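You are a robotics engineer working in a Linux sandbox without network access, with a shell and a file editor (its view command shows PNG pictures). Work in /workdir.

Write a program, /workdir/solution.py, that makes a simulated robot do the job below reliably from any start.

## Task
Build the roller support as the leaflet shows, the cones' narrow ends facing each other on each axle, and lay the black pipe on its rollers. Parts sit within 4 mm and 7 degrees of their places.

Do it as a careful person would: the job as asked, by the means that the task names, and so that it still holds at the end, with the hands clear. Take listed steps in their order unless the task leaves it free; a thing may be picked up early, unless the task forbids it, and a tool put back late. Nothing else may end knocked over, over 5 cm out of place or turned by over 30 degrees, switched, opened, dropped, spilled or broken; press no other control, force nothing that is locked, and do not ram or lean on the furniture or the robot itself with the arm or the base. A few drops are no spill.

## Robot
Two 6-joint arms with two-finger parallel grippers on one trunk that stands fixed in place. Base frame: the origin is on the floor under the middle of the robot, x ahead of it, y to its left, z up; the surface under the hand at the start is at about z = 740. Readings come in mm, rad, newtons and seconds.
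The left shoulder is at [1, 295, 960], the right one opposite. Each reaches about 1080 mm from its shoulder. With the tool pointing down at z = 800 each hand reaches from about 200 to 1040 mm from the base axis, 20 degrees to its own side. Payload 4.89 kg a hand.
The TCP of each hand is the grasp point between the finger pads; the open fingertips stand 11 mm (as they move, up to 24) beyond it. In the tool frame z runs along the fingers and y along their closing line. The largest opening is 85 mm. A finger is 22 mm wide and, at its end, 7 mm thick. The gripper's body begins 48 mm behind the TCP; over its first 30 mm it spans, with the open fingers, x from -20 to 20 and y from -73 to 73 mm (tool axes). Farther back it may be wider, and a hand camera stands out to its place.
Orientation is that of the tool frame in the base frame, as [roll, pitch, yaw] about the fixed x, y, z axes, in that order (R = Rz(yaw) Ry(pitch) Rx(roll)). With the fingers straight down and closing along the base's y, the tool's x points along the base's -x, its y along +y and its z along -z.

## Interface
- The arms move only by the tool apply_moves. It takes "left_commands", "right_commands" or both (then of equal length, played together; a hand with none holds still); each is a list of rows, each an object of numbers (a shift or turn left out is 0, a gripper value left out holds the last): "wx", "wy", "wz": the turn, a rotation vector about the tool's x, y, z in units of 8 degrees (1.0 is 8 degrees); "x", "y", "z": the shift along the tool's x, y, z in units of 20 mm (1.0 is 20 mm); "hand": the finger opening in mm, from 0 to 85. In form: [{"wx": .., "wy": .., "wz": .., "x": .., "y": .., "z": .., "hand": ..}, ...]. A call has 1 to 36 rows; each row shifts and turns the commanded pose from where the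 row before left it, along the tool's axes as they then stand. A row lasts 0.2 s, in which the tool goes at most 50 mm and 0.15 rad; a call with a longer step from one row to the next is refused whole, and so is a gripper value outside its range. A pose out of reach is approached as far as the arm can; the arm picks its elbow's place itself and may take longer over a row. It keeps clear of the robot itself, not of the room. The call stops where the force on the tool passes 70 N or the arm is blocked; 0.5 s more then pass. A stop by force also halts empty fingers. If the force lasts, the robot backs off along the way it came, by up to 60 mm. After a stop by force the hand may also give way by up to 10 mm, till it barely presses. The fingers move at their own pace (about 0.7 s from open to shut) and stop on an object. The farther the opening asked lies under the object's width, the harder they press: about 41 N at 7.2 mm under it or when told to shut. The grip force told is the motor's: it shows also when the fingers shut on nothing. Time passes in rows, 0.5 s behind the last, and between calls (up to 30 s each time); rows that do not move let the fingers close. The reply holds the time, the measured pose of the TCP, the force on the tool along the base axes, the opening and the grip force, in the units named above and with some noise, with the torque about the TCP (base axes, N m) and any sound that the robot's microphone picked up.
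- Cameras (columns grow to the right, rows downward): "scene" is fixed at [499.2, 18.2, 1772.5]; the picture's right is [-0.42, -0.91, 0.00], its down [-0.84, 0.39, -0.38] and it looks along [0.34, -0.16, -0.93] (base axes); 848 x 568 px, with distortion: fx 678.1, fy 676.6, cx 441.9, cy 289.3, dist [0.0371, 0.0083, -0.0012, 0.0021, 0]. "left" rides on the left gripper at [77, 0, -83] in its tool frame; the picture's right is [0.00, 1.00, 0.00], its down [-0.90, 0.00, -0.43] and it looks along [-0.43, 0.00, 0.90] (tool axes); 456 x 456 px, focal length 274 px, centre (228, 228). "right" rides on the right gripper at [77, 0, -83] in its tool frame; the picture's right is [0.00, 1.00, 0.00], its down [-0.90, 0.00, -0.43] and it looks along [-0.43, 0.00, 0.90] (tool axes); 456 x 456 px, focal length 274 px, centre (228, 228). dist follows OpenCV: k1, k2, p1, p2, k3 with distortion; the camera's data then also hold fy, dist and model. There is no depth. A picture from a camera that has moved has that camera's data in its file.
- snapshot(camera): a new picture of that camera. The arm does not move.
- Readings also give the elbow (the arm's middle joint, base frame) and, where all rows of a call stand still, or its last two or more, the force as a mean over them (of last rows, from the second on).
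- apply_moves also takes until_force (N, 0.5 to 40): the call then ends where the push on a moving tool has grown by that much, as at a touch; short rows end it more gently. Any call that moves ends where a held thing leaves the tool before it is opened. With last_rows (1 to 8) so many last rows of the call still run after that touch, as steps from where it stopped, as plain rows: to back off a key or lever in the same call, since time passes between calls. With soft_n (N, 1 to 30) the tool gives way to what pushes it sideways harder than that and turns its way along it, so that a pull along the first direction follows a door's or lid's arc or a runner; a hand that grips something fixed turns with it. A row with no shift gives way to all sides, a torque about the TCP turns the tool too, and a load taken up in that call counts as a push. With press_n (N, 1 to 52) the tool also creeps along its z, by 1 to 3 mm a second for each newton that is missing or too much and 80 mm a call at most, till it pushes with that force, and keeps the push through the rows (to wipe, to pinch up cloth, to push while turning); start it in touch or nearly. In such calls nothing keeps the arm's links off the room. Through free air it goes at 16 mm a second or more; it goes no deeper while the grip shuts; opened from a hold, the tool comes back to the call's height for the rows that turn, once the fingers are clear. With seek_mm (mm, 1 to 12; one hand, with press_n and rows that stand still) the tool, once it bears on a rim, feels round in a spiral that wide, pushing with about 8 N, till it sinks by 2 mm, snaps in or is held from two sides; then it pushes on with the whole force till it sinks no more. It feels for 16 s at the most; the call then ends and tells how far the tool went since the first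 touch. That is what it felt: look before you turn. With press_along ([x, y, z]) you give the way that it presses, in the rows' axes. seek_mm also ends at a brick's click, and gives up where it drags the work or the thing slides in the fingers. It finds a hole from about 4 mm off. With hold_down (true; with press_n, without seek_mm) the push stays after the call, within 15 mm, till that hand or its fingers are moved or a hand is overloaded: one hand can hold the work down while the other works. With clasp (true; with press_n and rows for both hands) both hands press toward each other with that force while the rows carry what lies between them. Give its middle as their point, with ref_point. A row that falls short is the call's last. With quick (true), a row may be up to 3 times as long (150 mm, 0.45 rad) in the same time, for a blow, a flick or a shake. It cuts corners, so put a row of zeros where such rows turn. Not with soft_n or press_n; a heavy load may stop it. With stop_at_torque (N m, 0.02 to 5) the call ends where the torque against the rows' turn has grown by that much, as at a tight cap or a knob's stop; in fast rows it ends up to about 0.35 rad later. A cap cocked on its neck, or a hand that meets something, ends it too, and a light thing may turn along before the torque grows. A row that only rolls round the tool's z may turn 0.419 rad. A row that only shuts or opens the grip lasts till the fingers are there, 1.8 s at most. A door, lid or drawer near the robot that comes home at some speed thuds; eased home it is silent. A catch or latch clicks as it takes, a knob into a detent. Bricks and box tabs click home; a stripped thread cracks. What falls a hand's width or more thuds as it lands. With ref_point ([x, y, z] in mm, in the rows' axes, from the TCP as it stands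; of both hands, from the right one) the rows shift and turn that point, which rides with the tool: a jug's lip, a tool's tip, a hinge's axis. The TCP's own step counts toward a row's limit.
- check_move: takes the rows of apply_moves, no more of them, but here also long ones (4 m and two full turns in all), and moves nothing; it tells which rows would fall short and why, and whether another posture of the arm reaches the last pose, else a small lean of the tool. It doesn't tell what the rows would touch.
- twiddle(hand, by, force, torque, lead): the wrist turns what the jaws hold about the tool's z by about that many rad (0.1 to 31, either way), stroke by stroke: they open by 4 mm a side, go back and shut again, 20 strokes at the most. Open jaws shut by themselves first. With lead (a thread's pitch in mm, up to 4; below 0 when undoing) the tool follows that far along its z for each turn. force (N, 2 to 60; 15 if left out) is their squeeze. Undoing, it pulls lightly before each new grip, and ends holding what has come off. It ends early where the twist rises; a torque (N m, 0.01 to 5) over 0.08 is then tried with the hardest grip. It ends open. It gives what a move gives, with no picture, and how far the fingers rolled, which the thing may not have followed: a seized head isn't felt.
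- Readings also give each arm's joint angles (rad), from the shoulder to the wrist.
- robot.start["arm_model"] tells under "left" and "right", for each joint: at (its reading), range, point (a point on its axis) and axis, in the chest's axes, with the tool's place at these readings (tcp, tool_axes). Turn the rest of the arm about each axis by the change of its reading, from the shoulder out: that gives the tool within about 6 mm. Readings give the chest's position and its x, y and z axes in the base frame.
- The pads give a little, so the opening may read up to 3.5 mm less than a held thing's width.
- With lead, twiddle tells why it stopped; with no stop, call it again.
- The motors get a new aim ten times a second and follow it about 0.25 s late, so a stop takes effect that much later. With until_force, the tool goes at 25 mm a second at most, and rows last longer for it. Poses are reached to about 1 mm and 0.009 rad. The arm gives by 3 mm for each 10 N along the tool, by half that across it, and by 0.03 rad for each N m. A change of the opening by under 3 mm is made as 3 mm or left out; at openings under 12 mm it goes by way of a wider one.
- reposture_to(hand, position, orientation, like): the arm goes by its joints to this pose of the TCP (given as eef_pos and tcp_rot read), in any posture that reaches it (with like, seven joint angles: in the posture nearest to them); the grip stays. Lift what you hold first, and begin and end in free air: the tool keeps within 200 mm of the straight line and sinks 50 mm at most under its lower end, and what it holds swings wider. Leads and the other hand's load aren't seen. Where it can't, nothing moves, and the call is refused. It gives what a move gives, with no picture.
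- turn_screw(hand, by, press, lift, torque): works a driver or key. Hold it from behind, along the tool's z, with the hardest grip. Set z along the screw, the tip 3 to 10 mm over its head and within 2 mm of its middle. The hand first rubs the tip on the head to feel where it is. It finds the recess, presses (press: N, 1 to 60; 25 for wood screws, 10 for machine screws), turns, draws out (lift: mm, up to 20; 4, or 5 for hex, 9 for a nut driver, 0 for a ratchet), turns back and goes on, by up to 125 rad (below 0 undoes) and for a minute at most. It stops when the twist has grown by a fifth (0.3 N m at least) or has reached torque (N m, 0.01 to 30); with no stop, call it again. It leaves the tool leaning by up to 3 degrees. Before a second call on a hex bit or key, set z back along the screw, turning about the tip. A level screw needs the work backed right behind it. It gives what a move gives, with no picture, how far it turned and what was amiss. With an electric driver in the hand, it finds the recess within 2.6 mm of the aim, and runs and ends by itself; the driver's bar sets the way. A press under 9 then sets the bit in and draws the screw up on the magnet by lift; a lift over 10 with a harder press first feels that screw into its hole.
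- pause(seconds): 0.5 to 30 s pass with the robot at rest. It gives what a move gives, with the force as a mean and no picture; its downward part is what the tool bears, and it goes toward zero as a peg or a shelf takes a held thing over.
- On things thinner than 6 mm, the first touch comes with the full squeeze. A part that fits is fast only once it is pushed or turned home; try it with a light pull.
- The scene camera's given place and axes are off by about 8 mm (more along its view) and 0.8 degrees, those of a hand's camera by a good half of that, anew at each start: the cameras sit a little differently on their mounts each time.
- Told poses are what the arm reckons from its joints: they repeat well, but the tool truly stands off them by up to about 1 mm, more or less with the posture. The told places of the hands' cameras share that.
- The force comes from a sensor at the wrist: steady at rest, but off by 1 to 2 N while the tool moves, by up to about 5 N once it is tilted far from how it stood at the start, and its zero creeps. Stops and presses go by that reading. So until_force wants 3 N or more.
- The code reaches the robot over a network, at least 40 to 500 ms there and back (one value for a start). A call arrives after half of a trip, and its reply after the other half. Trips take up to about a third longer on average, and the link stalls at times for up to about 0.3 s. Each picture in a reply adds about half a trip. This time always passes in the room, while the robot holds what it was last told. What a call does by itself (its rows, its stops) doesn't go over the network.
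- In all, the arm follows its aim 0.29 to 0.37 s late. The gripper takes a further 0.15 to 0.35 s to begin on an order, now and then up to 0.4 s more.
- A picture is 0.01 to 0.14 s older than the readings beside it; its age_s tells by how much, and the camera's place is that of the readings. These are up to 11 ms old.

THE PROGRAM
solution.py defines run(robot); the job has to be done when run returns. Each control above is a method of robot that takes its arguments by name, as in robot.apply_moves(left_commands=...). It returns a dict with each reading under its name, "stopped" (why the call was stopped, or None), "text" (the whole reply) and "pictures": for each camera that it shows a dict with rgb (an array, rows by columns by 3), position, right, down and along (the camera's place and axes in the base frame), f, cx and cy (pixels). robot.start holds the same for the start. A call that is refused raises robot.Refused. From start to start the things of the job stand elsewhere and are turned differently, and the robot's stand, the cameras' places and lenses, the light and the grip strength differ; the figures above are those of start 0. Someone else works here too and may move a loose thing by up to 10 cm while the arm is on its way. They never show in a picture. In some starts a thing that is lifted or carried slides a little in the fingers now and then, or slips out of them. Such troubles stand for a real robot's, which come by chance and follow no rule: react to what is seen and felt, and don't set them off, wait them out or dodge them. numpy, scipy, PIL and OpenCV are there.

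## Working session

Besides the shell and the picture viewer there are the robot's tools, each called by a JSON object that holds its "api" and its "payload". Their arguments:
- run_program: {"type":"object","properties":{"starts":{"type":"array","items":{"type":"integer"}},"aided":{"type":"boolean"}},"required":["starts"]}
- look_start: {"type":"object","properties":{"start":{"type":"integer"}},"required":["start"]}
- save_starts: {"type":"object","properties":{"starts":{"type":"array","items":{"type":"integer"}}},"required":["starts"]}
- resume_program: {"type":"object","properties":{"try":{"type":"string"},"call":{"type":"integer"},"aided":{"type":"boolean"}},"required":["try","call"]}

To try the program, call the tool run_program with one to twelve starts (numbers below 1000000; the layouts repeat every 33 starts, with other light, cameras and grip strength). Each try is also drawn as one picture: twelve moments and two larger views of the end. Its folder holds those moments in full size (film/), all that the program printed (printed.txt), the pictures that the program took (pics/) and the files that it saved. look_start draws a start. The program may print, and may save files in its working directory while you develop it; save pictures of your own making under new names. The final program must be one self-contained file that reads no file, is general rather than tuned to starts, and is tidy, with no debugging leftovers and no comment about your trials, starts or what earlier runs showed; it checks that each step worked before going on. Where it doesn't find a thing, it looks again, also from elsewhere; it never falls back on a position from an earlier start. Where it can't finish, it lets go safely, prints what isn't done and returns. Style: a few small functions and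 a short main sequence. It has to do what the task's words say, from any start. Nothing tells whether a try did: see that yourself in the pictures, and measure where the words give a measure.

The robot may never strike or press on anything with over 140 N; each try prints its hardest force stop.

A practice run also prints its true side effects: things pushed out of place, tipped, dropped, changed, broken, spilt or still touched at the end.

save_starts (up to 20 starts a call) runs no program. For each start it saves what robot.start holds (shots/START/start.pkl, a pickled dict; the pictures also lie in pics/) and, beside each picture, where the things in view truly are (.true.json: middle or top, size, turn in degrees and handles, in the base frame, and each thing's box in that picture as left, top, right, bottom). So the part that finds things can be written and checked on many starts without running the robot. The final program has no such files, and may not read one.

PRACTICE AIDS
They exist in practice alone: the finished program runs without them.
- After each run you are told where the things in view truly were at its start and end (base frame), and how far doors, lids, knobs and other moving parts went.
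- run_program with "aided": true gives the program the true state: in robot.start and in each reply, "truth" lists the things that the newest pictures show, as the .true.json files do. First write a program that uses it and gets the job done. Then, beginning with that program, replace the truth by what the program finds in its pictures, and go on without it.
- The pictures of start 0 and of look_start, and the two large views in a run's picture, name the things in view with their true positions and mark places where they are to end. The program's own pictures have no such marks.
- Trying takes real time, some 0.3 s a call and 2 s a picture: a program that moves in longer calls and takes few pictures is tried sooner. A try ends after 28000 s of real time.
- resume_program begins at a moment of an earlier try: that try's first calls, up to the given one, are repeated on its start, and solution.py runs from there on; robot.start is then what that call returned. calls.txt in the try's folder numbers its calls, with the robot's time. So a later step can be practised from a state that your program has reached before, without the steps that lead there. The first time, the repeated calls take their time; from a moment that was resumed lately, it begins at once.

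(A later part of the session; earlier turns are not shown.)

```bash
cd /workdir/s; ls -la; cat mk.sh; wc -l *_*.py; cat a_geom.py b_models.py
```

```text
total 228
drwxr-xr-x 3 agent agent  4096 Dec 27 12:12 .
drwxr-xr-x 8 agent agent  4096 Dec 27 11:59 ..
-rw-r--r-- 1 agent agent  3097 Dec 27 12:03 a_geom.py
-rw-r--r-- 1 agent agent  9997 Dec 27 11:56 b_models.py
-rw-r--r-- 1 agent agent 17629 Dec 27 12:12 c_vision.py
-rw-r--r-- 1 agent agent  2546 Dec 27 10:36 chk.py
-rw-r--r-- 1 agent agent 15163 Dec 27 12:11 d_plan.py
-rw-r--r-- 1 agent agent  3078 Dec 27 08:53 dev.py
-rw-r--r-- 1 agent agent  2719 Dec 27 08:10 dimfit.py
-rw-r--r-- 1 agent agent  4889 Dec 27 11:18 e_arm.py
-rw-r--r-- 1 agent agent   283 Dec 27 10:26 ed.py
-rw-r--r-- 1 agent agent 13611 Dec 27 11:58 f_job.py
-rw-r--r-- 1 agent agent   349 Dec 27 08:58 hv.py
-rwxr-xr-x 1 agent agent   331 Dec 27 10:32 mk.sh
drwxr-xr-x 2 agent agent  4096 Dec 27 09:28 old
-rw-r--r-- 1 agent agent   367 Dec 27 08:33 pv.py
-rw-r--r-- 1 agent agent   864 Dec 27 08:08 t1.py
-rw-r--r-- 1 agent agent  1282 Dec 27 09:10 t10.py
-rw-r--r-- 1 agent agent   990 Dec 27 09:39 t11.py
-rw-r--r-- 1 agent agent   759 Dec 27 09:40 t12.py
-rw-r--r-- 1 agent agent  1188 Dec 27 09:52 t13.py
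-rw-r--r-- 1 agent agent   453 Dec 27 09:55 t14.py
-rw-r--r-- 1 agent agent   334 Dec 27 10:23 t15.py
-rw-r--r-- 1 agent agent  1613 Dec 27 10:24 t16.py
-rw-r--r-- 1 agent agent  2353 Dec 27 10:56 t17.py
-rw-r--r-- 1 agent agent   254 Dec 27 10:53 t18.py
-rw-r--r-- 1 agent agent   844 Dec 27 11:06 t19.py
-rw-r--r-- 1 agent agent  4075 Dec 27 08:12 t2.py
-rw-r--r-- 1 agent agent  1502 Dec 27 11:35 t20.py
-rw-r--r-- 1 agent agent   850 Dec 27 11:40 t21.py
-rw-r--r-- 1 agent agent   571 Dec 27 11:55 t22.py
-rw-r--r-- 1 agent agent   591 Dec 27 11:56 t23.py
-rw-r--r-- 1 agent agent  1083 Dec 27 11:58 t24.py
-rw-r--r-- 1 agent agent  1141 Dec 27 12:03 t25.py
-rw-r--r-- 1 agent agent  1146 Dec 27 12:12 t26.py
-rw-r--r-- 1 agent agent  1336 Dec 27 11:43 t3.py
-rw-r--r-- 1 agent agent    96 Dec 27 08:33 t4.py
-rw-r--r-- 1 agent agent   332 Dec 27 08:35 t5.py
-rw-r--r-- 1 agent agent  1199 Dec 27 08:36 t6.py
-rw-r--r-- 1 agent agent  1656 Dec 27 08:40 t7.py
-rw-r--r-- 1 agent agent   863 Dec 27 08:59 t8.py
-rw-r--r-- 1 agent agent   952 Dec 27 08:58 t9.py
-rw-r--r-- 1 agent agent  6227 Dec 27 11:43 wrap.py
#!/bin/sh
# mk.sh [final | drops-dict]
cd /workdir/s; cat a_*.py b_*.py c_*.py d_*.py e_*.py f_*.py > ../solution.py
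[ "$1" = final ] || sed "s/^_DROPS = {}  #DROPS/_DROPS = ${1:-{\}}/" wrap.py >> ../solution.py; python3 -c "import ast;ast.parse(open('../solution.py').read())"; wc -l ../solution.py; grep "^_DROPS" ../solution.py
   99 a_geom.py
  182 b_models.py
  311 c_vision.py
  273 d_plan.py
  108 e_arm.py
  267 f_job.py
 1240 total
"""Build the roller support and lay the pipe on its rollers.

Every thing is modelled as a few convex solids. The same models are fitted to the hand
cameras' pictures and used to choose grips and paths. Lengths are in mm, angles in degrees,
and a pose is a 4 x 4 matrix in the base frame.
"""
from collections import namedtuple
from contextlib import suppress
from functools import cache, partial
from itertools import islice, product

import cv2
import numpy as np
from scipy.linalg import block_diag
from scipy.ndimage import gaussian_filter1d
from scipy.sparse.csgraph import dijkstra
from scipy.spatial import ConvexHull
from scipy.spatial.transform import Rotation

X, Y, Z = np.eye(3)
TABLE = 740


class Trouble(Exception):
    """A step did not work."""


class Missing(Trouble):
    """A thing is not where it was."""

    def __init__(self, thing):
        super().__init__(f'the {thing.kind} is not where it was')
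        self.thing = thing


# ---------------------------------------------------------------- poses

def shift(*place):
    pose = np.eye(4)
    pose[:3, 3] = np.hstack(place)
    return pose


def turn(axis, degrees=1):
    pose = np.eye(4)
    pose[:3, :3] = Rotation.from_rotvec(np.multiply(axis, degrees), degrees=True).as_matrix()
    return pose


def apply(pose, points):
    return points @ pose[:3, :3].T + pose[:3, 3]


def unit(vectors):
    return vectors / np.maximum(np.linalg.norm(vectors, axis=-1, keepdims=True), 1e-9)


def offset(pose, other):
    """The shift and the rotation vector that lead from pose to other, in pose's axes."""
    step = inv(pose) @ other
    return step[:3, 3], Rotation.from_matrix(step[:3, :3]).as_rotvec(degrees=True)


inv, norm = np.linalg.inv, np.linalg.norm
DOWN = turn(Y, 180)


# ---------------------------------------------------------------- shapes

class Solid:
    """A convex body of one paint."""
    BEVELS = unit(np.array([d for d in product((-1, 0, 1), repeat=3) if any(d)]))

    def __init__(self, paint, corners):
        self.paint, self.corners = paint, np.array(corners, float)
        faces = ConvexHull(self.corners).equations[:, :3]
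        self.normals = np.unique(np.vstack([faces, self.BEVELS]).round(5), axis=0)
        self.limits = (self.corners @ self.normals.T).max(0)
        self.low, self.high = self.corners.min(0), self.corners.max(0)

    def hit(self, origin, rays):
        """How far each ray runs before it enters the body."""
        slope = rays @ self.normals.T
        reach = (self.limits - self.normals @ origin) / np.where(slope == 0, 1e-9, slope)
        enter = np.where(slope < 0, reach, -np.inf).max(1)
        leave = np.where(slope < 0, np.inf, reach).min(1)
        return np.where((0 < enter) & (enter < leave), enter, np.inf)


def box(paint, xs, ys, zs):
    return Solid(paint, list(product(xs, ys, zs)))


def lathe(paint, profile, y=0, z=0):
    """A turned body along x; its profile is pairs of x and radius."""
    angles = np.arange(32) * np.pi / 16
    return Solid(paint, [(x, y + r * np.cos(a), z + r * np.sin(a)) for x, r in profile for a in angles])


AXLE_Y, AXLE_Z, AXLE_END, PIN_HOLE = (-50, 50), 55, -121.5, -109
PEG_Y, PEG_Z = {'sleeve': (-387, -183, 183, 387), 'cone': (-325, -245, 245, 325)}, 55
HALF_LENGTH, SAG = {'sleeve': 9, 'cone': 15}, .6
REVERSIBLE = ('sleeve', 'pipe')
RESTING_TILTS = {'sleeve': [0 * Y, 90 * Y], 'cone': [90 * Y, -90 * Y, -29 * Y], 'pin': [0 * Y, -90 * Y],
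                 'cheek': [0 * Y, 90 * X, 90 * Y, -90 * Y]}


def bench_shape():
    """The racks, the pin block and the pipe's cradle, from the table top midway between the racks."""
    solids = []
    for side in (-1, 1):
        solids += [box('wood', (12.5, 24.5), (side * 165, side * 405), (6, 66)),
                   box('wood', (-11.3, 28.3), (side * 150.2, side * 419.8), (0, 6))]
    solids += [box('wood', (-236.3, -116.7), (368.2, 411.8), (0, 6)), box('wood', (-221.3, -131.7), (376, 404), (6, 34)),
               box('wood', (-211, -151), (-349.8, -190.2), (0, 6))]
    for kind, places in PEG_Y.items():
        end = -2 * HALF_LENGTH[kind] - 2
        for y in places:
            solids += [lathe('wood', [(0, 6.5), (end + 2, 6.5), (end, 4.5)], y, PEG_Z),
                       lathe('wood', [(0, 9.5), (12.5, 9.5)], y, PEG_Z)]
    return solids


SHAPES = {
    'bench': bench_shape(),
    'room': [box('table', (-290, 240), (-505, 457), (-40, 0)), box('paper', (-200, 400), (495, 900), (-700, 1200)),
             box('paper', (-1200, 400), (-700, -508), (-700, 1200)), box('paper', (246, 400), (-700, 900), (-700, 1200)),
             Solid('paper', [(x, y, z) for x, z in ((52, 0), (204, 255), (240, 0)) for y in (-217, 217)])],
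    'chair': [box('red', (-158.8, 11), (-90, 90), (0, 10)), box('red', (0, 8), (-75, 75), (10, 69))]
             + [lathe('steel', [(0, 6.5), (AXLE_END + 3, 6.5), (AXLE_END, 3.5)], y, AXLE_Z) for y in AXLE_Y],
    'sleeve': [lathe('brass', [(-9, 12), (9, 12)])],
    'cone': [lathe('cream', [(-15, 14), (5, 25), (15, 25)])],
    'cheek': [box('red', (-75, 75), (-3, 3), (-45, 14)), box('red', (-75, 75), (3, 30.7), (-45, -40.5))],
    'pin': [lathe('blue', [(-24.5, 6), (-21.5, 8), (-8.5, 8)]), lathe('mirror', [(-8.5, 4), (.5, 4)]),
            lathe('mirror', [(.5, 2.2), (20, 2.2), (24.5, 1)])],
    'pipe': [lathe('yellow', [(end * 88, 24.4), (end * 100.2, 24.4)]) for end in (-1, 1)]
            + [lathe('black', [(-88, 23.8), (88, 23.8)])],
}


class Thing:
    """A part, or a place for one. It rides on its holder; a shift by way (holder's axes) frees it from there."""

    def __init__(self, kind, local, holder=None, way=(0, 0, 0), solids=None):
        self.kind, self.local, self.holder, self.way = kind, local, holder, np.array(way, float)
        self.solids = solids or SHAPES[kind]
        self.corners = np.vstack([solid.corners for solid in self.solids])
        self.bounds = np.array(list(product(*zip(self.corners.min(0), self.corners.max(0)))))

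    @property
    def pose(self):
        return self.holder.pose @ self.local if self.holder else self.local

    @property
    def way_out(self):
        return self.holder.pose[:3, :3] @ self.way if self.holder else self.way

    def settle(self, pose, holder=None, way=(0, 0, 0)):
        self.local, self.holder, self.way = inv(holder.pose) @ pose if holder else pose, holder, np.array(way, float)


def over(thing, points):
    """Which points lie over the first solid of a thing that stands level."""
    local, base = apply(inv(thing.pose), points), thing.solids[0]
    return ((local > base.low) & (local < base.high))[..., :2].all(-1)


def resting_poses(kind, step):
    """The ways that a thing can lie on the table, with the middle of its first solid over the origin."""
    thing = Thing(kind, None)
    for tilt in RESTING_TILTS.get(kind, [0 * Y]):
        upright = abs(tilt[1]) == 90 and kind != 'cheek'
        yaws = range(-8, 9, 2) if kind == 'bench' else range(0, 180 if kind in REVERSIBLE else 360, step)
        for yaw in [0] if upright else yaws:
            pose = turn(Z, yaw) @ turn(tilt) @ shift(-thing.solids[0].corners.mean(0))
            yield shift(0, 0, TABLE - apply(pose, thing.corners)[:, 2].min()) @ pose


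def on_peg(bench, kind, peg_kind, y, flip=0):
    place = shift(-HALF_LENGTH[kind], y, PEG_Z - SAG) @ turn(Z, flip)
    return Thing(kind, place, bench, (-2 * HALF_LENGTH[peg_kind] - 7, 0, 0))


def stock(bench):
    """The parts in their holders."""
    return ([on_peg(bench, kind, kind, y) for kind, places in PEG_Y.items() for y in places]
            + [Thing('pin', shift(x, 390, 34.5) @ turn(Y, 90), bench, (0, 0, 30)) for x in (-206.5, -146.5)]
            + [Thing('pipe', shift(-181, -270, 29.5) @ turn(Z, 90), bench, (0, 0, 12))])


def leaflet(chair):
    """The parts' places on the chair, in the leaflet's order."""
    seats = []
    for kind, x, flip in (('sleeve', -9, 0), ('cone', -33, 0), ('cone', -63, 180), ('sleeve', -87, 0)):
        way = (AXLE_END - 5 - HALF_LENGTH[kind] - x, 0, 0)
        seats += [Thing(kind, shift(x, y, AXLE_Z) @ turn(Z, flip), chair, way) for y in AXLE_Y]
    seats.append(Thing('cheek', shift(-99, 0, AXLE_Z + .7) @ turn(Z, 90), chair, (AXLE_END - 8 + 99, 0, 0)))
    seats += [Thing('pin', shift(PIN_HOLE, y, AXLE_Z + 7) @ turn(Y, 90), chair, (0, 0, 29)) for y in AXLE_Y]
    seats.append(Thing('pipe', shift(-48, 0, AXLE_Z + 40.7) @ turn(Z, 90), chair, (0, 0, 12)))
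    return seats


# ---------------------------------------------------------------- the hand's and the arm's shape

def fingertip(opening):
    """How far the fingertips stand beyond the TCP."""
    return 24 - 13 * (opening / 85) ** 3


def finger_sections(opening):
    """Rows of z, half width in x, inner y and outer y, from the body to the tip."""
    tip, half = fingertip(opening), opening / 2
    return np.array([(-80, 20, 0, 73), (-58, 20, 0, 62 + half / 4), (-57, 20, 12 + half / 4, 61 + half / 4),
                     (tip - 43, 15, half + 1, half + 29), (tip - 37, 13, half, half + 13),
                     (tip - 6, 11, half, half + 12.5), (tip, 11, half, half + 7)])


def hand_shape(opening):
    rows = finger_sections(opening)
    return [Solid('hand', [(s * (x + 1), side * y, z) for z, x, *ys in rows[i:i + 2] for y in ys for s in (-1, 1)])
            for i in (0, 2, 3, 4, 5) for side in (-1, 1)]


def hand_points(poses, opening, every=1):
    """Points on the fingers' edges at each tool pose."""
    rows = finger_sections(opening)
    heights = np.r_[-80:rows[3, 0]:9, np.linspace(rows[3, 0], rows[5, 0], 10), rows[6, 0]]
    sections = np.transpose([np.interp(heights, rows[:, 0], column) for column in rows.T])
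    points = [(s * x, side * y, z, 1) for z, x, inner, outer in sections for side in (-1, 1)
              for s, y in ((-1, inner), (-1, outer), (0, outer), (1, outer), (1, inner))]
    return np.array(points[::-every]) @ poses[..., :3, :].swapaxes(-1, -2)


def limbs(side, poses):
    """For tool poses: balls (x, y, z, radius) that cover the forearm, the wrist and the camera,
    the reach to spare, and the angle of the last joint."""
    place, x, z = poses[..., :3, 3], poses[..., :3, 0], poses[..., :3, 2]
    base, flange = np.array([60, 420 * side, 960]), place - 242 * z
    east, north = (flange - base)[..., 0], (flange - base)[..., 1]
    heading = np.arctan2(north, east) + side * np.arcsin(134 / np.maximum(np.hypot(east, north), 135))
    out = np.cos(heading)[..., None] * X + np.sin(heading)[..., None] * Y
    across = np.cross(Z, out)
    pivot = unit(np.cross(z, across))
    knuckle = flange - 100 * pivot
    wrist = knuckle + 127 * side * across
    far, high = ((wrist - base) * out).sum(-1), (wrist - base)[..., 2]
    span = np.hypot(far, high)
    rise = np.arctan2(high, far) + np.arccos(np.clip((425 ** 2 - 392 ** 2 + span ** 2) / (850 * span), -1, 1))
    elbow = base + 425 * (np.cos(rise)[..., None] * out + np.sin(rise)[..., None] * Z) - 7 * side * across
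    links = [(elbow + 24 * side * across, wrist + 24 * side * across, 50, 11), (wrist, knuckle - 20 * pivot, 44, 4),
             (knuckle, flange - 20 * z, 44, 3), (flange, place - 105 * z, 42, 4),
             (place + 85 * x - 95 * z, place + 40 * x - 130 * z, 25, 3), (place - 44 * x - 100 * z,) * 2 + (26, 1)]
    balls = [np.concatenate([a + (b - a) * t, np.full_like(a[..., :1], radius)], -1)
             for a, b, radius, count in links for t in np.linspace(0, 1, count)]
    roll = np.degrees(np.arctan2((np.cross(x, pivot) * z).sum(-1), -(pivot * x).sum(-1)))
    return np.stack(balls, -2), np.minimum(817 - span, 400 * (.92 - abs((z * across).sum(-1)))), roll


def gap(points, things, radius=0, within=6):
    """The least distance from things to each set of points, or of balls round them."""
    columns = np.ascontiguousarray(points.reshape(-1, 3).T)
    radius = np.broadcast_to(radius, points.shape[:-1]).ravel()
    least, margin = np.full(len(radius), float(within)), radius.max(initial=0) + within

    def near(columns, boxes):
        """For each box with points close to it: its number and theirs."""
        first, last = columns.min(1, initial=np.inf), columns.max(1, initial=-np.inf)
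        for number, (low, high) in enumerate(np.reshape(boxes, (-1, 2, 3)) + [[-margin], [margin]]):
            if all(first < high) and all(last > low):
                yield number, np.flatnonzero(((columns > low[:, None]) & (columns < high[:, None])).all(0))

    bounds = [apply(thing.pose, thing.bounds) for thing in things]
    for number, rough in near(columns, [(corners.min(0), corners.max(0)) for corners in bounds]):
        pose, solids = things[number].pose, things[number].solids
        local = pose[:3, :3].T @ (columns[:, rough] - pose[:3, 3:])
        for number, close in near(local, [(solid.low, solid.high) for solid in solids]):
            distance = (solids[number].normals @ local[:, close] - solids[number].limits[:, None]).max(0)
            least[rough[close]] = np.minimum(least[rough[close]], distance - radius[rough[close]])
    return least.reshape(points.shape[:-1]).min(-1, initial=within)
```

```bash
cd /workdir/s; cat c_vision.py
```

```text
# ---------------------------------------------------------------- seeing

PAINTS = {'table': (140, 140, 140), 'paper': (200, 200, 200), 'mirror': (170, 170, 170), 'hand': (30, 30, 30),
          'steel': (170, 170, 170), 'black': (55, 55, 58), 'red': (140, 45, 42), 'brass': (165, 120, 30),
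          'yellow': (210, 175, 35), 'wood': (120, 85, 45), 'blue': (50, 90, 165), 'cream': (185, 177, 157)}
PAINT = {name: number for number, name in enumerate(PAINTS)}
COLOURS = np.array(list(PAINTS.values()), float)


def hue(colours, grey=140):
    """Which of a few distinct paints each colour shows, beside a table as bright as grey."""
    r, g, b = np.moveaxis(colours, -1, 0)
    light, yellow = colours.max(-1) / grey, (g - b) / np.maximum(r - b, 1)
    full = np.ptp(colours, axis=-1) / (colours.max(-1) + 10)
    tests = {'hand': light < .3, 'blue': (full > .3) & (b > r), 'red': (full > .3) & (yellow < .27), 'brass': full > .6,
             'wood': full > .3, 'cream': (light > 1.5) | (r - b > .07 * r + 3) & (yellow > .35)}
    return np.select(list(tests.values()), [PAINT[name] for name in tests], PAINT['table'])


def whiteness(pictures):
    """The colour cast of a camera, from the grey table in its pictures."""
    rgb = np.vstack([cv2.blur(picture['rgb'], (5, 5))[:260:4, ::4].reshape(-1, 3) for picture in pictures]) + 1.
    rgb = rgb[(rgb.min(1) > 45) & (rgb.max(1) < 245) & (rgb.min(1) > .6 * rgb.max(1))]
    return np.median(rgb / rgb.mean(1, keepdims=True), 0)


def contrast(front, back):
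    """The mix of R, G and B in which the front paint stands out, whatever the shading."""
    step = COLOURS[front] - COLOURS[back]
    hue = step - step.mean(-1, keepdims=True)
    stark = (front == PAINT['black']) & (back == PAINT['table']) | (front == PAINT['cream']) & (back == PAINT['hand'])
    stark |= front == PAINT['mirror']
    return unit(hue) * (norm(hue, axis=-1) > 15)[:, None] + .3 * unit(step) * stark[:, None]


class View:
    """One picture of a hand's camera."""

    def __init__(self, arm, picture):
        self.arm, self.focal = arm, picture['f']
        self.rgb = (picture['rgb'] / arm.white).astype(np.float32)
        self.centre = np.array([picture['cx'], picture['cy']]) - .5
        self.told = shift(picture['position'])
        self.told[:3, :3] = np.transpose([picture['right'], picture['down'], picture['along']])
        self.hand = Thing('hand', arm.pose, solids=hand_shape(arm.opening))

    @property
    def camera(self):
        return self.told @ self.arm.mount

    def project(self, points):
        local = apply(inv(self.camera), points)
        return local[..., :2] / np.maximum(local[..., 2:], 1) * self.focal + self.centre

    def rays(self, pixels):
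        return unit(np.c_[(pixels - self.centre) / self.focal, np.ones(len(pixels))] @ self.camera[:3, :3].T)

    def inside(self, pixels):
        return ((pixels > 2) & (pixels < 2 * self.centre - 2)).all(-1)

    def cast(self, things, pixels):
        """The paint that the models show at each pixel, and how far away it is."""
        rays, paint = self.rays(pixels), np.zeros(len(pixels), int)
        depth = np.full(len(pixels), np.inf)
        for thing in things + [self.hand]:
            eye, local = apply(inv(thing.pose), self.camera[:3, 3]), rays @ thing.pose[:3, :3]
            for solid in thing.solids:
                middle, size = (solid.low + solid.high) / 2 - eye, norm(solid.high - solid.low) / 2
                near = np.flatnonzero(middle @ middle - (local @ middle) ** 2 < size ** 2)
                reach = solid.hit(eye, local[near])
                first = reach < depth[near]
                paint[near[first]], depth[near[first]] = PAINT[solid.paint], reach[first]
        return paint, depth

    def outline(self, thing, things):
        """Visible points on a thing's outline, their outward ways in the picture, and the paints on both sides."""
        rows = [np.zeros((0, 6))]
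        for solid in thing.solids:
            corners = apply(thing.pose, solid.corners)
            if solid.paint in ('table', 'paper') or apply(inv(self.camera), corners)[:, 2].min() < 15:
                continue
            pixels = self.project(corners)
            ring = cv2.convexHull(pixels.astype(np.float32), returnPoints=False)[:, 0]
            ring = np.r_[ring, ring[0]]
            sides = np.diff(pixels[ring], axis=0)
            ends = np.r_[0, np.cumsum(norm(sides, axis=1))]
            along = np.arange(.5, ends[-1], np.clip(ends[-1] / 150, 1.5, 5))
            points = np.transpose([np.interp(along, ends, values) for values in corners[ring].T])
            outward = unit(sides[np.searchsorted(ends, along) - 1, ::-1] * (1, -1))
            rows.append(np.c_[points, outward, np.full(len(along), PAINT[solid.paint])])
        rows = np.vstack(rows)
        rows = rows[self.inside(self.project(rows[:, :3]))]
        points, outward, front = rows[:, :3], rows[:, 3:5], rows[:, 5].astype(int)
        probes = self.project(points) + np.array([-2, -.3, .3, 2])[:, None, None] * outward
        paint, depth = (found.reshape(4, -1) for found in self.cast(things, probes.reshape(-1, 2)))
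        seen = (paint[0] == front) & (paint[1] == front) & (paint[2] == paint[3])
        seen &= depth[1:3].min(0) > norm(points - self.camera[:3, 3], axis=1) - 25
        seen &= contrast(front, paint[3]).any(1)
        return points[seen], outward[seen], front[seen], paint[3, seen]

    def edges(self, points, outward, front, back, reach):
        """How many pixels outward of each outline point the picture's edge lies, and how clear it is."""
        steps = np.arange(-reach - 3, reach + 3.1, .5)
        line = (self.project(points)[:, None] + steps[:, None] * outward[:, None]).astype(np.float32)
        colours = cv2.remap(self.rgb, line, None, cv2.INTER_LINEAR, borderMode=cv2.BORDER_REPLICATE)
        fall = -2 * gaussian_filter1d(np.einsum('nsc,nc->ns', colours, contrast(front, back)), 2, order=1)
        fall = np.where((front == PAINT['mirror'])[:, None], abs(fall), fall)
        best = fall[:, 6:-6].argmax(1) + 6
        before, peak, after = (fall[np.arange(len(best)), best + i] for i in (-1, 0, 1))
        error = steps[best] + .25 * (before - after) / np.minimum(before - 2 * peak + after, -1e-6)
        found = (peak >= np.maximum(before, after)) & (peak > 1.5)
        return np.where(found, error, reach), found * np.minimum(peak / 6, 1)

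    def pull(self, points, outward, frame):
        """Pixels that outline points move outward for each mm and degree that a frame moves."""
        local = apply(inv(self.camera), points)
        grade = np.c_[outward, -(outward * local[:, :2]).sum(1) / local[:, 2]] * self.focal / local[:, 2:]
        grade = grade @ self.camera[:3, :3].T @ frame[:3, :3]
        return np.c_[grade, np.radians(np.cross(apply(inv(frame), points), grade))]


def nudge(step):
    return shift(step[:3]) @ turn(step[3:6])


def play(thing, level, height=0, tilt=0, yaw=0):
    """Freedom for a thing to shift and turn along the room's axes."""
    return block_diag(thing.pose[:3, :3].T * (level, level, height), thing.pose[:3, :3].T * (tilt, tilt, yaw))


def slack(thing, wide):
    """Freedom for a thing to slide along its way out of its holder."""
    along = unit(thing.pose[:3, :3].T @ thing.way_out)
    return block_diag(4 * np.outer(along, along) + np.eye(3) * (2 if wide else .3), np.eye(3) * (5 if wide else .5))


def fit(views, things, free, reach, calibrate=False):
    """Move things onto the pictures' edges, and with calibrate the camera's mount too.

    For each thing to be moved, free holds six likely motions in its own axes; what it holds goes along.
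    Returns for each the share of its outline that the pictures confirm.
    """
    arm, moving = views[0].arm, list(free)
    measured = [thing for thing in things if thing in free or thing.holder in free]
    starts, mount = [thing.local for thing in moving], arm.mount
    motions = block_diag(*free.values(), np.diag([6, 6, 6, 1, 1, 1]) * calibrate, .3 * np.eye(len(PAINTS)))
    state, size = np.zeros(len(motions)), 6 * len(moving) + 6
    for reach in (reach, reach, max(reach / 2, 3), max(reach / 4, 3), 3):
        rows = [np.zeros((0, len(motions) + 4))]
        for view, (number, thing) in product(views, enumerate(measured)):
            points, outward, front, back = view.outline(thing, things)
            if len(points):
                error, weight = view.edges(points, outward, front, back, reach)
                grade = np.hstack([view.pull(points, outward, other.pose) if other in (thing, thing.holder)
                                   else np.zeros((len(points), 6)) for other in moving]
                                  + [-view.pull(points, outward, view.camera), np.eye(len(PAINTS))[front]]) @ motions
                leeway = np.maximum(1, .7 * view.focal / norm(points - view.camera[:3, 3], axis=1))
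                rows.append(np.c_[grade, error + grade[:, :size] @ state[:size], weight, leeway, [number] * len(points)])
        rows = np.vstack(rows)
        grade, (error, weight, leeway, owner) = rows[:, :-4], rows[:, -4:].T
        for spread in np.geomspace(reach, reach / 5, 6):
            trust = weight / (1 + ((error - grade @ state) / spread) ** 2) ** 2 / (2 * spread) ** 2
            state = np.linalg.solve(grade.T * trust @ grade + np.eye(len(state)), grade.T * trust @ error)
        steps = motions @ state
        for number, thing in enumerate(moving):
            thing.local = starts[number] @ nudge(steps[6 * number:])
        arm.mount = mount @ nudge(steps[size - 6:])
    good = (weight > 0) & (abs(error - grade @ state) < leeway)
    return {thing: good[owner == number].sum() / ((owner == number).sum() + 10) for number, thing in enumerate(measured)}


def follow_load(view, things):
    """Correct the pose of a held part that has slid down in the fingers; returns whether it has.

    Its turn is left alone where the outline tells little about it.
    """
    part, down = view.arm.load, unit(-view.hand.pose[2, :3] * (1, 0, 1))
    before, turning = part.local, part.kind not in ('sleeve', 'pin')
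    pivot = apply(before, np.array(view.arm.hold.middle))

    def rate(slide, twist, freedom):
        part.local = shift(pivot + slide * down) @ turn(Y, twist) @ shift(-pivot) @ before
        axes = part.local[:3, :3].T
        free = block_diag(axes @ np.c_[freedom * down, Y, np.cross(down, Y)], axes * (0, freedom * turning, 0))
        share = fit([view], things, {part: free}, 8)[part]
        return share - .004 * norm(offset(before, part.local)[1]), part.local

    kept, found = rate(0, 0, .1)[0], before
    if kept < .55:
        starts = product((0, 6, 12, 18, 24), (0, -11, 11, -24, 24) if turning else (0,))
        share, pose = max((rate(*start, 5) for start in starts), key=lambda result: result[0])
        if share > kept + .2 and norm(apply(pose - before, part.corners), axis=1).max() > 6:
            found = shift(0, before[1, 3] - pose[1, 3], 0) @ pose
    part.local = found
    return found is not before


class Patches:
    """A picture's coarse hues, beside those that the known things explain."""
    STEP = 3

    def __init__(self, view, known):
        colours = cv2.blur(view.rgb, (3, 3))[::self.STEP, ::self.STEP]
        pixels = np.argwhere(colours[..., 0] >= 0)[:, ::-1] * self.STEP
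        paint, self.depth = (found.reshape(colours.shape[:2]) for found in view.cast(known, pixels))
        self.view, self.seen = view, hue(colours, np.median(colours[paint == PAINT['table']]))
        expected = hue(COLOURS)[paint]
        self.news = (expected != self.seen) & (paint != PAINT['paper']) & (self.seen != PAINT['hand'])
        self.news &= (expected != PAINT['brass']) | (self.seen != PAINT['wood'])

    def fits(self, wanted, cell=...):
        """Whether pixels show a hue that nothing else explains; brass in the shade looks like wood."""
        seen = self.seen[cell]
        return self.news[cell] & ((seen == wanted) | (seen == PAINT['wood']) & (wanted == PAINT['brass']))

    def places(self, wanted, height):
        """The spots on the floor under such pixels, if they lie at that height."""
        rays = self.view.rays(np.argwhere(self.fits(wanted))[:, ::-1] * self.STEP)
        rays, eye = rays[rays[:, 2] < -.4], self.view.camera[:3, 3]
        return (eye + rays * (height - eye[2]) / rays[:, 2:]) * (1, 1, 0)

    def agreement(self, points, wanted):
        pixels = self.view.project(points)
        inside = self.view.inside(pixels)
        cell = tuple(np.moveaxis(np.round(pixels[..., ::-1] * inside[..., None] / self.STEP).astype(int), -1, 0))
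        visible = inside & (norm(points - self.view.camera[:3, 3], axis=-1) < self.depth[cell] + 10)
        wrong = (self.seen[cell] != wanted) & (self.seen[cell] != PAINT['hand'])
        return (visible * np.where(self.fits(wanted, cell), 1, -.7 * wrong)).mean(-1)


class Search:
    """The search for one thing in a set of pictures."""
    Find = namedtuple('Find', 'share pose holder way')

    def __init__(self, views, thing, things):
        self.views, self.thing, self.things = views, thing, things
        self.others = [other for other in things if thing not in (other, other.holder)]
        self.finds, self.dice = [self.Find(0, thing.pose, thing.holder, thing.way)], np.random.default_rng(0)
        solids = [(np.eye(4), solid) for solid in thing.solids[:4] if np.ptp(PAINTS[solid.paint]) > 20]
        solids += [(part.local, part.solids[0]) for part in things if part.holder is thing and part.kind != 'room']
        count = 80 // len(solids)
        self.points = np.vstack([self.dice.dirichlet(np.full(len(solid.corners), 2 / len(solid.corners)), count)
                                 @ apply(local, solid.corners) for local, solid in solids])
        self.hues = np.repeat(hue(COLOURS[[PAINT[solid.paint] for _, solid in solids]]), count)
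        self.patches = [Patches(view, self.others) for view in views]

    @property
    def best(self):
        return max(self.finds, key=lambda find: find.share)

    def agreement(self, points):
        return sum(seen.agreement(points, self.hues) for seen in self.patches)

    def guesses(self, rises, count):
        """Resting poses, lifted by the rises, at which the pictures show the thing's paint; the best first."""
        found, chosen = [], []
        for pose, rise in product(resting_poses(self.thing.kind, 10 * len(rises)), rises):
            level = apply(pose, self.thing.solids[0].corners.mean(0))[2] + rise
            places = np.vstack([seen.places(self.hues[0], level) for seen in self.patches])
            places = np.unique(np.round(places / 5), axis=0) * 5 + rise * Z
            for other in self.others:
                if other.kind == 'room':
                    places = places[over(other, places)]
                elif other.kind == 'chair' and not rise:
                    places[over(other, places), 2] = other.solids[0].high[2]
            if len(places):
                score = self.agreement(places[:, None] + apply(pose, self.points))
                found.append((score.max(), shift(places[score.argmax()]) @ pose))
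        for score, pose in sorted(found, key=lambda guess: -guess[0]):
            if score > .25 and all(norm(way) > 20 or norm(twist) > 25 for way, twist in (offset(pose, old) for old in chosen)):
                chosen.append(pose)
        return chosen[:count]

    def tumbled(self, pose):
        """A nearby pose, at any tilt, that covers more of the thing's paint."""
        for spread in (1, 1, .6, .4):
            steps = self.dice.normal(size=(150, 6)) * spread * (6, 6, 6, 12, 12, 12)
            poses = np.array([pose] + [pose @ nudge(step) for step in steps])
            pose = poses[self.agreement(self.points @ poses[:, :3, :3].swapaxes(1, 2) + poses[:, None, :3, 3]).argmax()]
        return pose

    def attempt(self, pose, holder=None, way=(0, 0, 0), height=0, tilt=0):
        thing = self.thing
        thing.settle(pose, holder, way)
        start, along = thing.local, unit(thing.way)
        for _ in range(2 if tilt else 1):
            free = slack(thing, True) if holder else play(thing, 15, height, tilt, 10)
            share = fit(self.views, self.things, {thing: free}, 12)[thing]
        points = apply(thing.pose, np.vstack([thing.corners, thing.solids[0].corners.mean(0)]))
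        if gap(points, [other for other in self.others if other is not holder]) > -4:
            way = thing.way - along * ((thing.local - start)[:3, 3] @ along)
            self.finds.append(self.Find(share - .08 * bool(tilt), thing.pose, holder, way))

    def run(self, spots=()):
        """Put the thing where the pictures show it best, be that on the way to one of the spots; returns how sure that is."""
        kind = self.thing.kind
        self.attempt(*self.best[1:])
        for spot, share in product(spots, (0, .2, .4, .6)):
            self.attempt(shift(share * spot.way_out) @ spot.pose, spot.holder, (1 - share) * spot.way)
        for pose in self.guesses([0], 6 if kind in ('bench', 'chair') else 14):
            self.attempt(pose, height=5 * (kind == 'bench'))
        if kind == 'chair':
            for pose in [self.best.pose @ shift(x, 0, 0) @ turn(Z, 180) for x in (-175, -150, -125)]:
                self.attempt(pose)
        elif kind != 'bench' and self.best.share < .7:
            for pose in [self.best.pose] + [self.tumbled(pose) for pose in self.guesses([5, 30, 60], 8)]:
                self.attempt(pose, height=15, tilt=15)
        self.thing.settle(*self.best[1:])
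        return self.best.share
```

```bash
cd /workdir/s; cat d_plan.py
```

```text
# ---------------------------------------------------------------- choosing grips and paths

# A way to hold a part: the width between the pads, the opening to come and go with, the half length and the middle
# of the line that the pads hold, and the turn from the part's axes that puts x along that line and y across the pads.
Hold = namedtuple('Hold', 'width opening half middle turn give', defaults=[(0, 0, 0), (0, 0, 0), 4])
HOLDS = {'sleeve': [Hold(24, 31, 9), Hold(18, 25, 0, turn=(0, 0, 90))],
         'cone': [Hold(50, 58, 5, (10, 0, 0)), Hold(30, 38, 0, turn=(0, 0, 90))],
         'cheek': [Hold(6, 20, 9, (x, 0, 0)) for x in (0, -30, 30, -60, 60)]
                  + [Hold(5, 19, 9, (x, 24, -42.5), (-90, 0, 0)) for x in (0, -60, 60)],
         'pin': [Hold(16, 24, 6.5, (-15, 0, 0))],
         'pipe': [Hold(48, 62, 9, (x, 0, 0)) for x in (0, -50, 50)]}
BACK = 45
Move = namedtuple('Move', 'cost arm hold grip part pick seat')


@cache
def grips(kind, hold):
    """Tool poses in the part's frame, and how poorly each holds."""
    line, tip, poses, costs = np.linspace(-1, 1, 9)[:, None] * hold.half * X, fingertip(hold.width), [], []
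    flips = (0,) if kind in REVERSIBLE else (0, 180)
    pitches = np.arange(-90, 91, 7.5) if hold.half else [0]
    for flip, pitch, aside, depth in product(flips, pitches, (-8.5, -6, -3, 0, 3, 6, 8.5), (2.5, 4.5, 7, 10.5, 15, 20, 26)):
        grip = turn(Y, pitch) @ turn(Z, flip) @ DOWN @ shift(aside, 0, depth - tip)
        x, _, z = apply(inv(grip), line).T
        cover = np.clip(np.minimum(11 - abs(x), tip - z) / 3, 0, 1).mean()
        if cover > .28:
            poses.append(shift(hold.middle) @ turn(hold.turn) @ grip)
            costs.append(3 * (1 - cover) + .01 * abs(aside) + 4.5 * (1 - depth / 26) ** 2 + 2 * (hold != HOLDS[kind][0]))
    return np.array(poses), np.array(costs)


@cache
def symmetries(kind):
    """The turns that leave a part as it is."""
    spins = [0] if kind == 'cheek' else range(0, 360, 15 if kind == 'pin' else 6)
    flips = (0, 180) if kind in REVERSIBLE else (0,)
    return np.array([turn(X, spin) @ turn(Z, flip) for spin in spins for flip in flips])


def leaning(poses):
    lean = np.degrees(np.arccos(np.clip(-poses[..., 2, 2], -1, 1)))
    return np.where(lean < 78, (lean / 30) ** 2, np.inf)


def strain(arm, poses):
    """How awkward tool poses are for an arm; infinite where it can't take them or would touch the room."""
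    balls, spare, roll = limbs(arm.side, poses)
    able = (spare > 5) & (abs(roll) < 168)
    clear = np.zeros(able.shape)
    clear[able] = gap(balls[able][..., :3], [arm.room], balls[able][..., 3], 20)
    cost = leaning(poses) + (np.maximum(60 - spare, 0) / 45) ** 2 + (roll / 170) ** 8 / 2 + ((20 - clear) / 11) ** 2
    return np.where(able & (clear > 4), cost, np.inf)


def cruising(arm, poses):
    """The strain of poses above the work, where the hand has to clear the room too."""
    return np.where(gap(hand_points(poses, arm.opening, 3), [arm.room]) > 5, strain(arm, poses), np.inf)


def clear_ways(part, things, frames):
    """The shortest level shifts, along and across the frames' axes, after which a loose part can be lifted straight up."""
    grids = [(solid, np.array(list(product(*np.linspace(solid.low, solid.high, 9).T)))) for solid in part.solids]
    inner = [grid[(grid @ solid.normals.T < solid.limits + .1).all(1)] for solid, grid in grids]
    points = apply(part.pose, np.vstack([part.corners, *inner]))
    least = np.where(np.arange(24) < 10, min(gap(points, things), 0) - 1, 2)

    def clear(way):
        path = np.vstack([np.linspace(0, way, 8), np.linspace(way + 3 * Z, way + 80 * Z, 16)])
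        return (gap(points + path[:, None], things) > least).all()

    if clear(3 * Z):
        return [3 * Z]
    lines = [np.outer(range(10, 100, 10), (frame @ turn(Z, yaw))[:3, 0]) + 3 * Z for frame in frames for yaw in range(0, 360, 45)]
    return [way for line in lines for way in islice(filter(clear, line), 1)] or [3 * Z]


def access(arm, spot, hold, tools, things, margin=1.2):
    """The cost of taking or leaving a part at a spot with each of these tool poses; infinite where it can't be done.

    The empty hand comes and goes along its fingers, the loaded one along the spot's way.
    """
    back, out = -BACK * tools[:, :3, 2], np.broadcast_to(spot.way_out, (len(tools), 3))
    others, cost = [thing for thing in things if thing is not spot], np.zeros(len(tools))
    clear = gap(hand_points(tools, hold.opening, 9), others)
    for (share, rise), loaded in product(((0, 0), (1, 0), (1, 60), (.3, 0), (.65, 0), (1, 20), (1, 40)), (False, True)):
        able = (cost < np.inf) & (clear > margin)
        if not able.any():
            break
        poses = tools[able].copy()
        poses[:, :3, 3] += share * (out if loaded else back)[able] + rise * Z
        if share in (0, 1) and rise in (0, 60):
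            cost[able] = np.maximum(cost[able], strain(arm, poses))
        balls = limbs(arm.side, poses)[0]
        clear[able] = np.min([clear[able], gap(hand_points(poses, hold.width if loaded else hold.opening), others),
                              gap(balls[..., :3], others, balls[..., 3], 12) / 2], 0)
    for failed in arm.failures:
        cost += 5 * np.exp(-norm((tools - failed) / (.3, .3, .3, 20), axis=(1, 2)) ** 2)
    return np.where(clear > margin, cost + ((6 - clear) / 3.5) ** 2, np.inf)


class Options:
    """The costs of one arm's and one hold's grips (rows) and turns (columns) at a spot, worked out as far as needed.

    A loose cheek may also be pinched askew; the pads then set it straight.
    """

    def __init__(self, things, stopovers, arm, hold, spot, loose_cheek):
        self.things, self.arm, self.hold, self.spot = things, arm, hold, spot
        self.grips, self.turns = grips(spot.kind, hold)[0], symmetries(spot.kind)
        if spot in stopovers and not spot.holder:
            self.turns = self.turns[::5]
        self.askew = np.zeros(len(self.turns))
        if loose_cheek and not any(hold.turn):
            tilts = np.array([0, -8, 8, -15, 15, -19, 19, -23, 23])
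            self.turns, self.askew = np.array([turn(X, tilt) for tilt in tilts]), abs(tilts) / 10
        self.cost = leaning(spot.pose @ self.turns @ self.grips[:, None])
        self.unknown, self.least = self.cost.copy(), self.cost.min(1)

    def work_out(self, limits):
        rows, columns = due = np.nonzero(self.unknown <= limits[:, None])
        if len(rows):
            tools = self.spot.pose @ self.turns[columns] @ self.grips[rows]
            self.cost[due] = access(self.arm, self.spot, self.hold, tools, self.things) + self.askew[columns]
            self.unknown[due], self.least = np.inf, self.cost.min(1)


def best_move(options, arms, parts, seats, limit):
    """The easiest way within a limit for one hand to bring one of the parts to one of the seats, or None."""
    moves = []
    for arm, hold in product(arms, HOLDS[parts[0].kind]):
        poses, poorly = grips(parts[0].kind, hold)
        ends = [[options(arm, hold, spot, spots is parts and spot.kind == 'cheek' and not spot.holder) for spot in spots]
                for spots in (parts, seats)]
        for near, far in (ends, ends[::-1]):
            rest = poorly + np.min([end.least for end in far], 0)
            for end in near:
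                end.work_out(limit - rest)
        total = rest + np.min([end.least for end in near], 0)
        row = total.argmin()
        if total[row] <= limit:
            source, target = (min(group, key=lambda end: end.least[row]) for group in ends)
            moves.append(Move(total[row], arm, hold, poses[row], source.spot, source.turns[source.cost[row].argmin()], target.spot))
    return min(moves, key=lambda move: move.cost, default=None)


def next_move(arms, parts, seat, stopovers, things):
    """The first move of the shortest chain of easy moves that brings one of the parts to the seat, or None."""
    options = cache(partial(Options, things, stopovers))
    for most in (8.5, 12, 20):
        goals, spots = [seat], stopovers
        while goals:
            for limit in np.geomspace(.5, most, 8):
                if move := best_move(options, arms, parts, goals, limit):
                    return move
            goals = [spot for spot in spots if any(best_move(options, arms, [spot], goals, most / n) for n in (4, 2, 1))]
            spots = [spot for spot in spots if spot not in goals]


def pinches(part, middle, hold, depth):
    """Tool poses at any angle at which the pads close on the widest of a part."""
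    turns = np.array([shift(middle) @ turn(Z, yaw) @ turn(Y, pitch) @ turn(X, roll) @ DOWN
                      for yaw, pitch, roll in product(range(0, 360, 15), range(-72, 73, 12), (-25, 0, 25))])
    tip = fingertip(hold.width)
    tools = np.vstack([turns @ shift(aside, 0, depth - tip) for aside in (-7, 0, 7)])
    x, y, z = np.einsum('tij,tcj->itc', inv(tools)[:, :3, :3], apply(part.pose, part.corners) - tools[:, None, :3, 3])
    near, held = (np.array([np.where((abs(x) < 11 + rim) & (z < tip + rim), side * y, 0).max(1) for side in (-1, 1)])
                  for rim in (4, -1))
    tools[:, :3, 3] += tools[:, :3, 1] * (near[1] - near[0])[:, None] / 2
    return tools[(abs(near.sum(0) - hold.width + 2.5) < 3.5) & (held > np.maximum(near - .7, 5)).all(0)]


def any_pinch(arms, part, spot, things):
    """The easiest way to pinch a loose part anyhow, draw it out along the fingers and bring it to a spot, or None."""
    middle, moves = apply(part.pose, part.solids[0].corners.mean(0)), []
    for width, depth in product(range(17, 53, 7), (-3, 3, 7, 13)):
        hold = Hold(width, width + 6, 0, give=16)
        tools = pinches(part, middle, hold, depth)
        ways = -BACK * tools[:, :3, 2]
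        path = np.hstack([np.linspace(0, ways, 8, axis=1), np.linspace(ways, ways + 60 * Z, 7, axis=1)])
        free = gap(middle + path, things, within=12) > gap(middle[None], things, within=12) - 1
        for arm in arms if free.any() else ():
            costs = access(arm, Thing(part.kind, part.pose, way=ways[free]), hold, tools[free], things) + (13 - depth) / 4
            tool, source = tools[free][costs.argmin()], Thing(part.kind, part.pose, way=ways[free][costs.argmin()])
            moves.append(Move(costs.min(), arm, hold, inv(part.pose) @ tool, source, np.eye(4), spot))
    return min((move for move in moves if move.cost < np.inf), key=lambda move: move.cost, default=None)


def best_drop(arm, seat):
    """The turn of a seat at which an arm leaves its load most easily, the way it holds it now, or None."""
    turns, others = symmetries(seat.kind), [thing for thing in arm.things if thing is not arm.load]
    costs = access(arm, seat, arm.hold, seat.pose @ turns @ inv(arm.load.local), others, 0)
    return turns[costs.argmin()] if costs.min() < np.inf else None


def entry(arm, seat, drop):
    """The tool pose at which the load stands at the beginning of a seat's way."""
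    return shift(seat.way_out) @ seat.pose @ drop @ inv(arm.load.local)


def pointing(place, along):
    """A tool pose with the fingers along a downward direction."""
    axis = np.cross(-Z, unit(along))
    return shift(place) @ turn(unit(axis), np.degrees(np.arcsin(norm(axis)))) @ DOWN


def rolled(side, pose, roll):
    """The pose turned about the fingers till the last joint stands at roll."""
    return pose @ turn(Z, roll - limbs(side, pose)[2])


def raised(arm, pose):
    """The pose lifted till the hand and its load clear all that stands on the table."""
    tops = [apply(thing.pose, thing.corners)[:, 2].max() for thing in arm.things if thing not in (arm.room, arm.load)]
    points = np.vstack([hand_points(pose, 40), apply(pose, np.array([[110, 0, -95]]))]
                       + ([apply(pose @ arm.load.local, arm.load.corners)] if arm.load else []))
    return shift(0, 0, max(max(tops + [TABLE + 87]) + 18 - points[:, 2].min(), 0)) @ pose


def sweep(side, start, goal, bends=()):
    """Poses from start to goal, by way of the bends, that don't take the last joint past its stop."""
    rolls = limbs(side, np.array([start, goal]))[2]
    along, swing = start[:3, 2], (goal - start)[:3, 2]
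    places = np.array([start[:3, 3], *bends, goal[:3, 3]])
    ends = np.r_[0, np.cumsum(norm(np.diff(places, axis=0), axis=1))]
    count = int(max(ends[-1] / (22 if len(bends) else 42), norm(swing) / .09, abs(rolls[1] - rolls[0]) / 6.5)) + 1
    return [rolled(side, pointing([np.interp(t * ends[-1], ends, values) for values in places.T], along + t * swing),
                   np.interp(t, (0, 1), rolls)) for t in np.linspace(0, 1, count + 1)[1:]]


def bypass(arm, start, end):
    """The bends of a level way on which the load passes round the other things rather than over them."""
    grid = apply(arm.room.pose, np.array(list(product(range(-235, -30, 28), range(-392, 393, 28), [0]))))
    nodes = np.vstack([start[:3, 3], end[:3, 3], grid]) * (1, 1, 0) + (TABLE + 35) * Z
    lengths, size = norm(nodes[:, None] - nodes, axis=-1), norm(arm.load.corners, axis=1).max() + 25
    a, b = np.nonzero(lengths < 90)
    others = [thing for thing in arm.things if thing not in (arm.room, arm.load)]
    crowding = 1 - gap(np.linspace(nodes[a], nodes[b], 4, axis=1), others, within=size).clip(0) / size
    costs = np.zeros_like(lengths)
    brink = (arm.room.pose[0, 3] - 170 - nodes[b, 0]).clip(0) / 110
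    costs[a, b] = lengths[a, b] * (.15 + crowding ** 2 + brink ** 2)
    following, way = dijkstra(costs, indices=1, return_predecessors=True)[1], [0]
    while following[way[-1]] > 1:
        way.append(following[way[-1]])
    return nodes[way[1:]] * (1, 1, 0) + min(start[2, 3], end[2, 3]) * Z


def route(arm, goal):
    """A path above the things on the table that keeps the arm off the room, and how much it strains the arm."""
    side, start, end = arm.side, raised(arm, arm.aim), raised(arm, goal)
    choices = [(sweep(side, start, end), 0)]
    for x, detour in ((-170, .5), (-250, 2)):
        hub = pointing(apply(arm.room.pose, np.array([x, 200 * side, 165])), -Z)
        stops = [start, *(rolled(side, hub, roll) for roll in limbs(side, np.array([start, end]))[2]), end]
        choices.append(([pose for a, b in zip(stops, stops[1:]) for pose in sweep(side, a, b)], detour))
    if arm.load:
        choices.append((sweep(side, start, end, bypass(arm, start, end)), -4))
    paths = []
    for poses, detour in choices:
        path = np.array([raised(arm, pose) for pose in poses])
        costs = cruising(arm, path)
        paths.append(([start, *path, goal], costs.max() - costs[[0, -1]].max().clip(max=50) + detour))
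    return min(paths, key=lambda found: found[1])


def viewpoint(arm, target, distance, roll):
    """An easy tool pose that points at the target, with the last joint near roll, or None."""
    leans = product(np.arange(-.8, .9, .2), repeat=2)
    poses = [pointing(target, (x, y, -1)) @ shift(0, 0, -distance) for x, y in leans]
    poses = np.array([raised(arm, rolled(arm.side, pose, roll)) for pose in poses])
    costs = cruising(arm, poses)
    return poses[costs.argmin()] if costs.min() < np.inf else None
```

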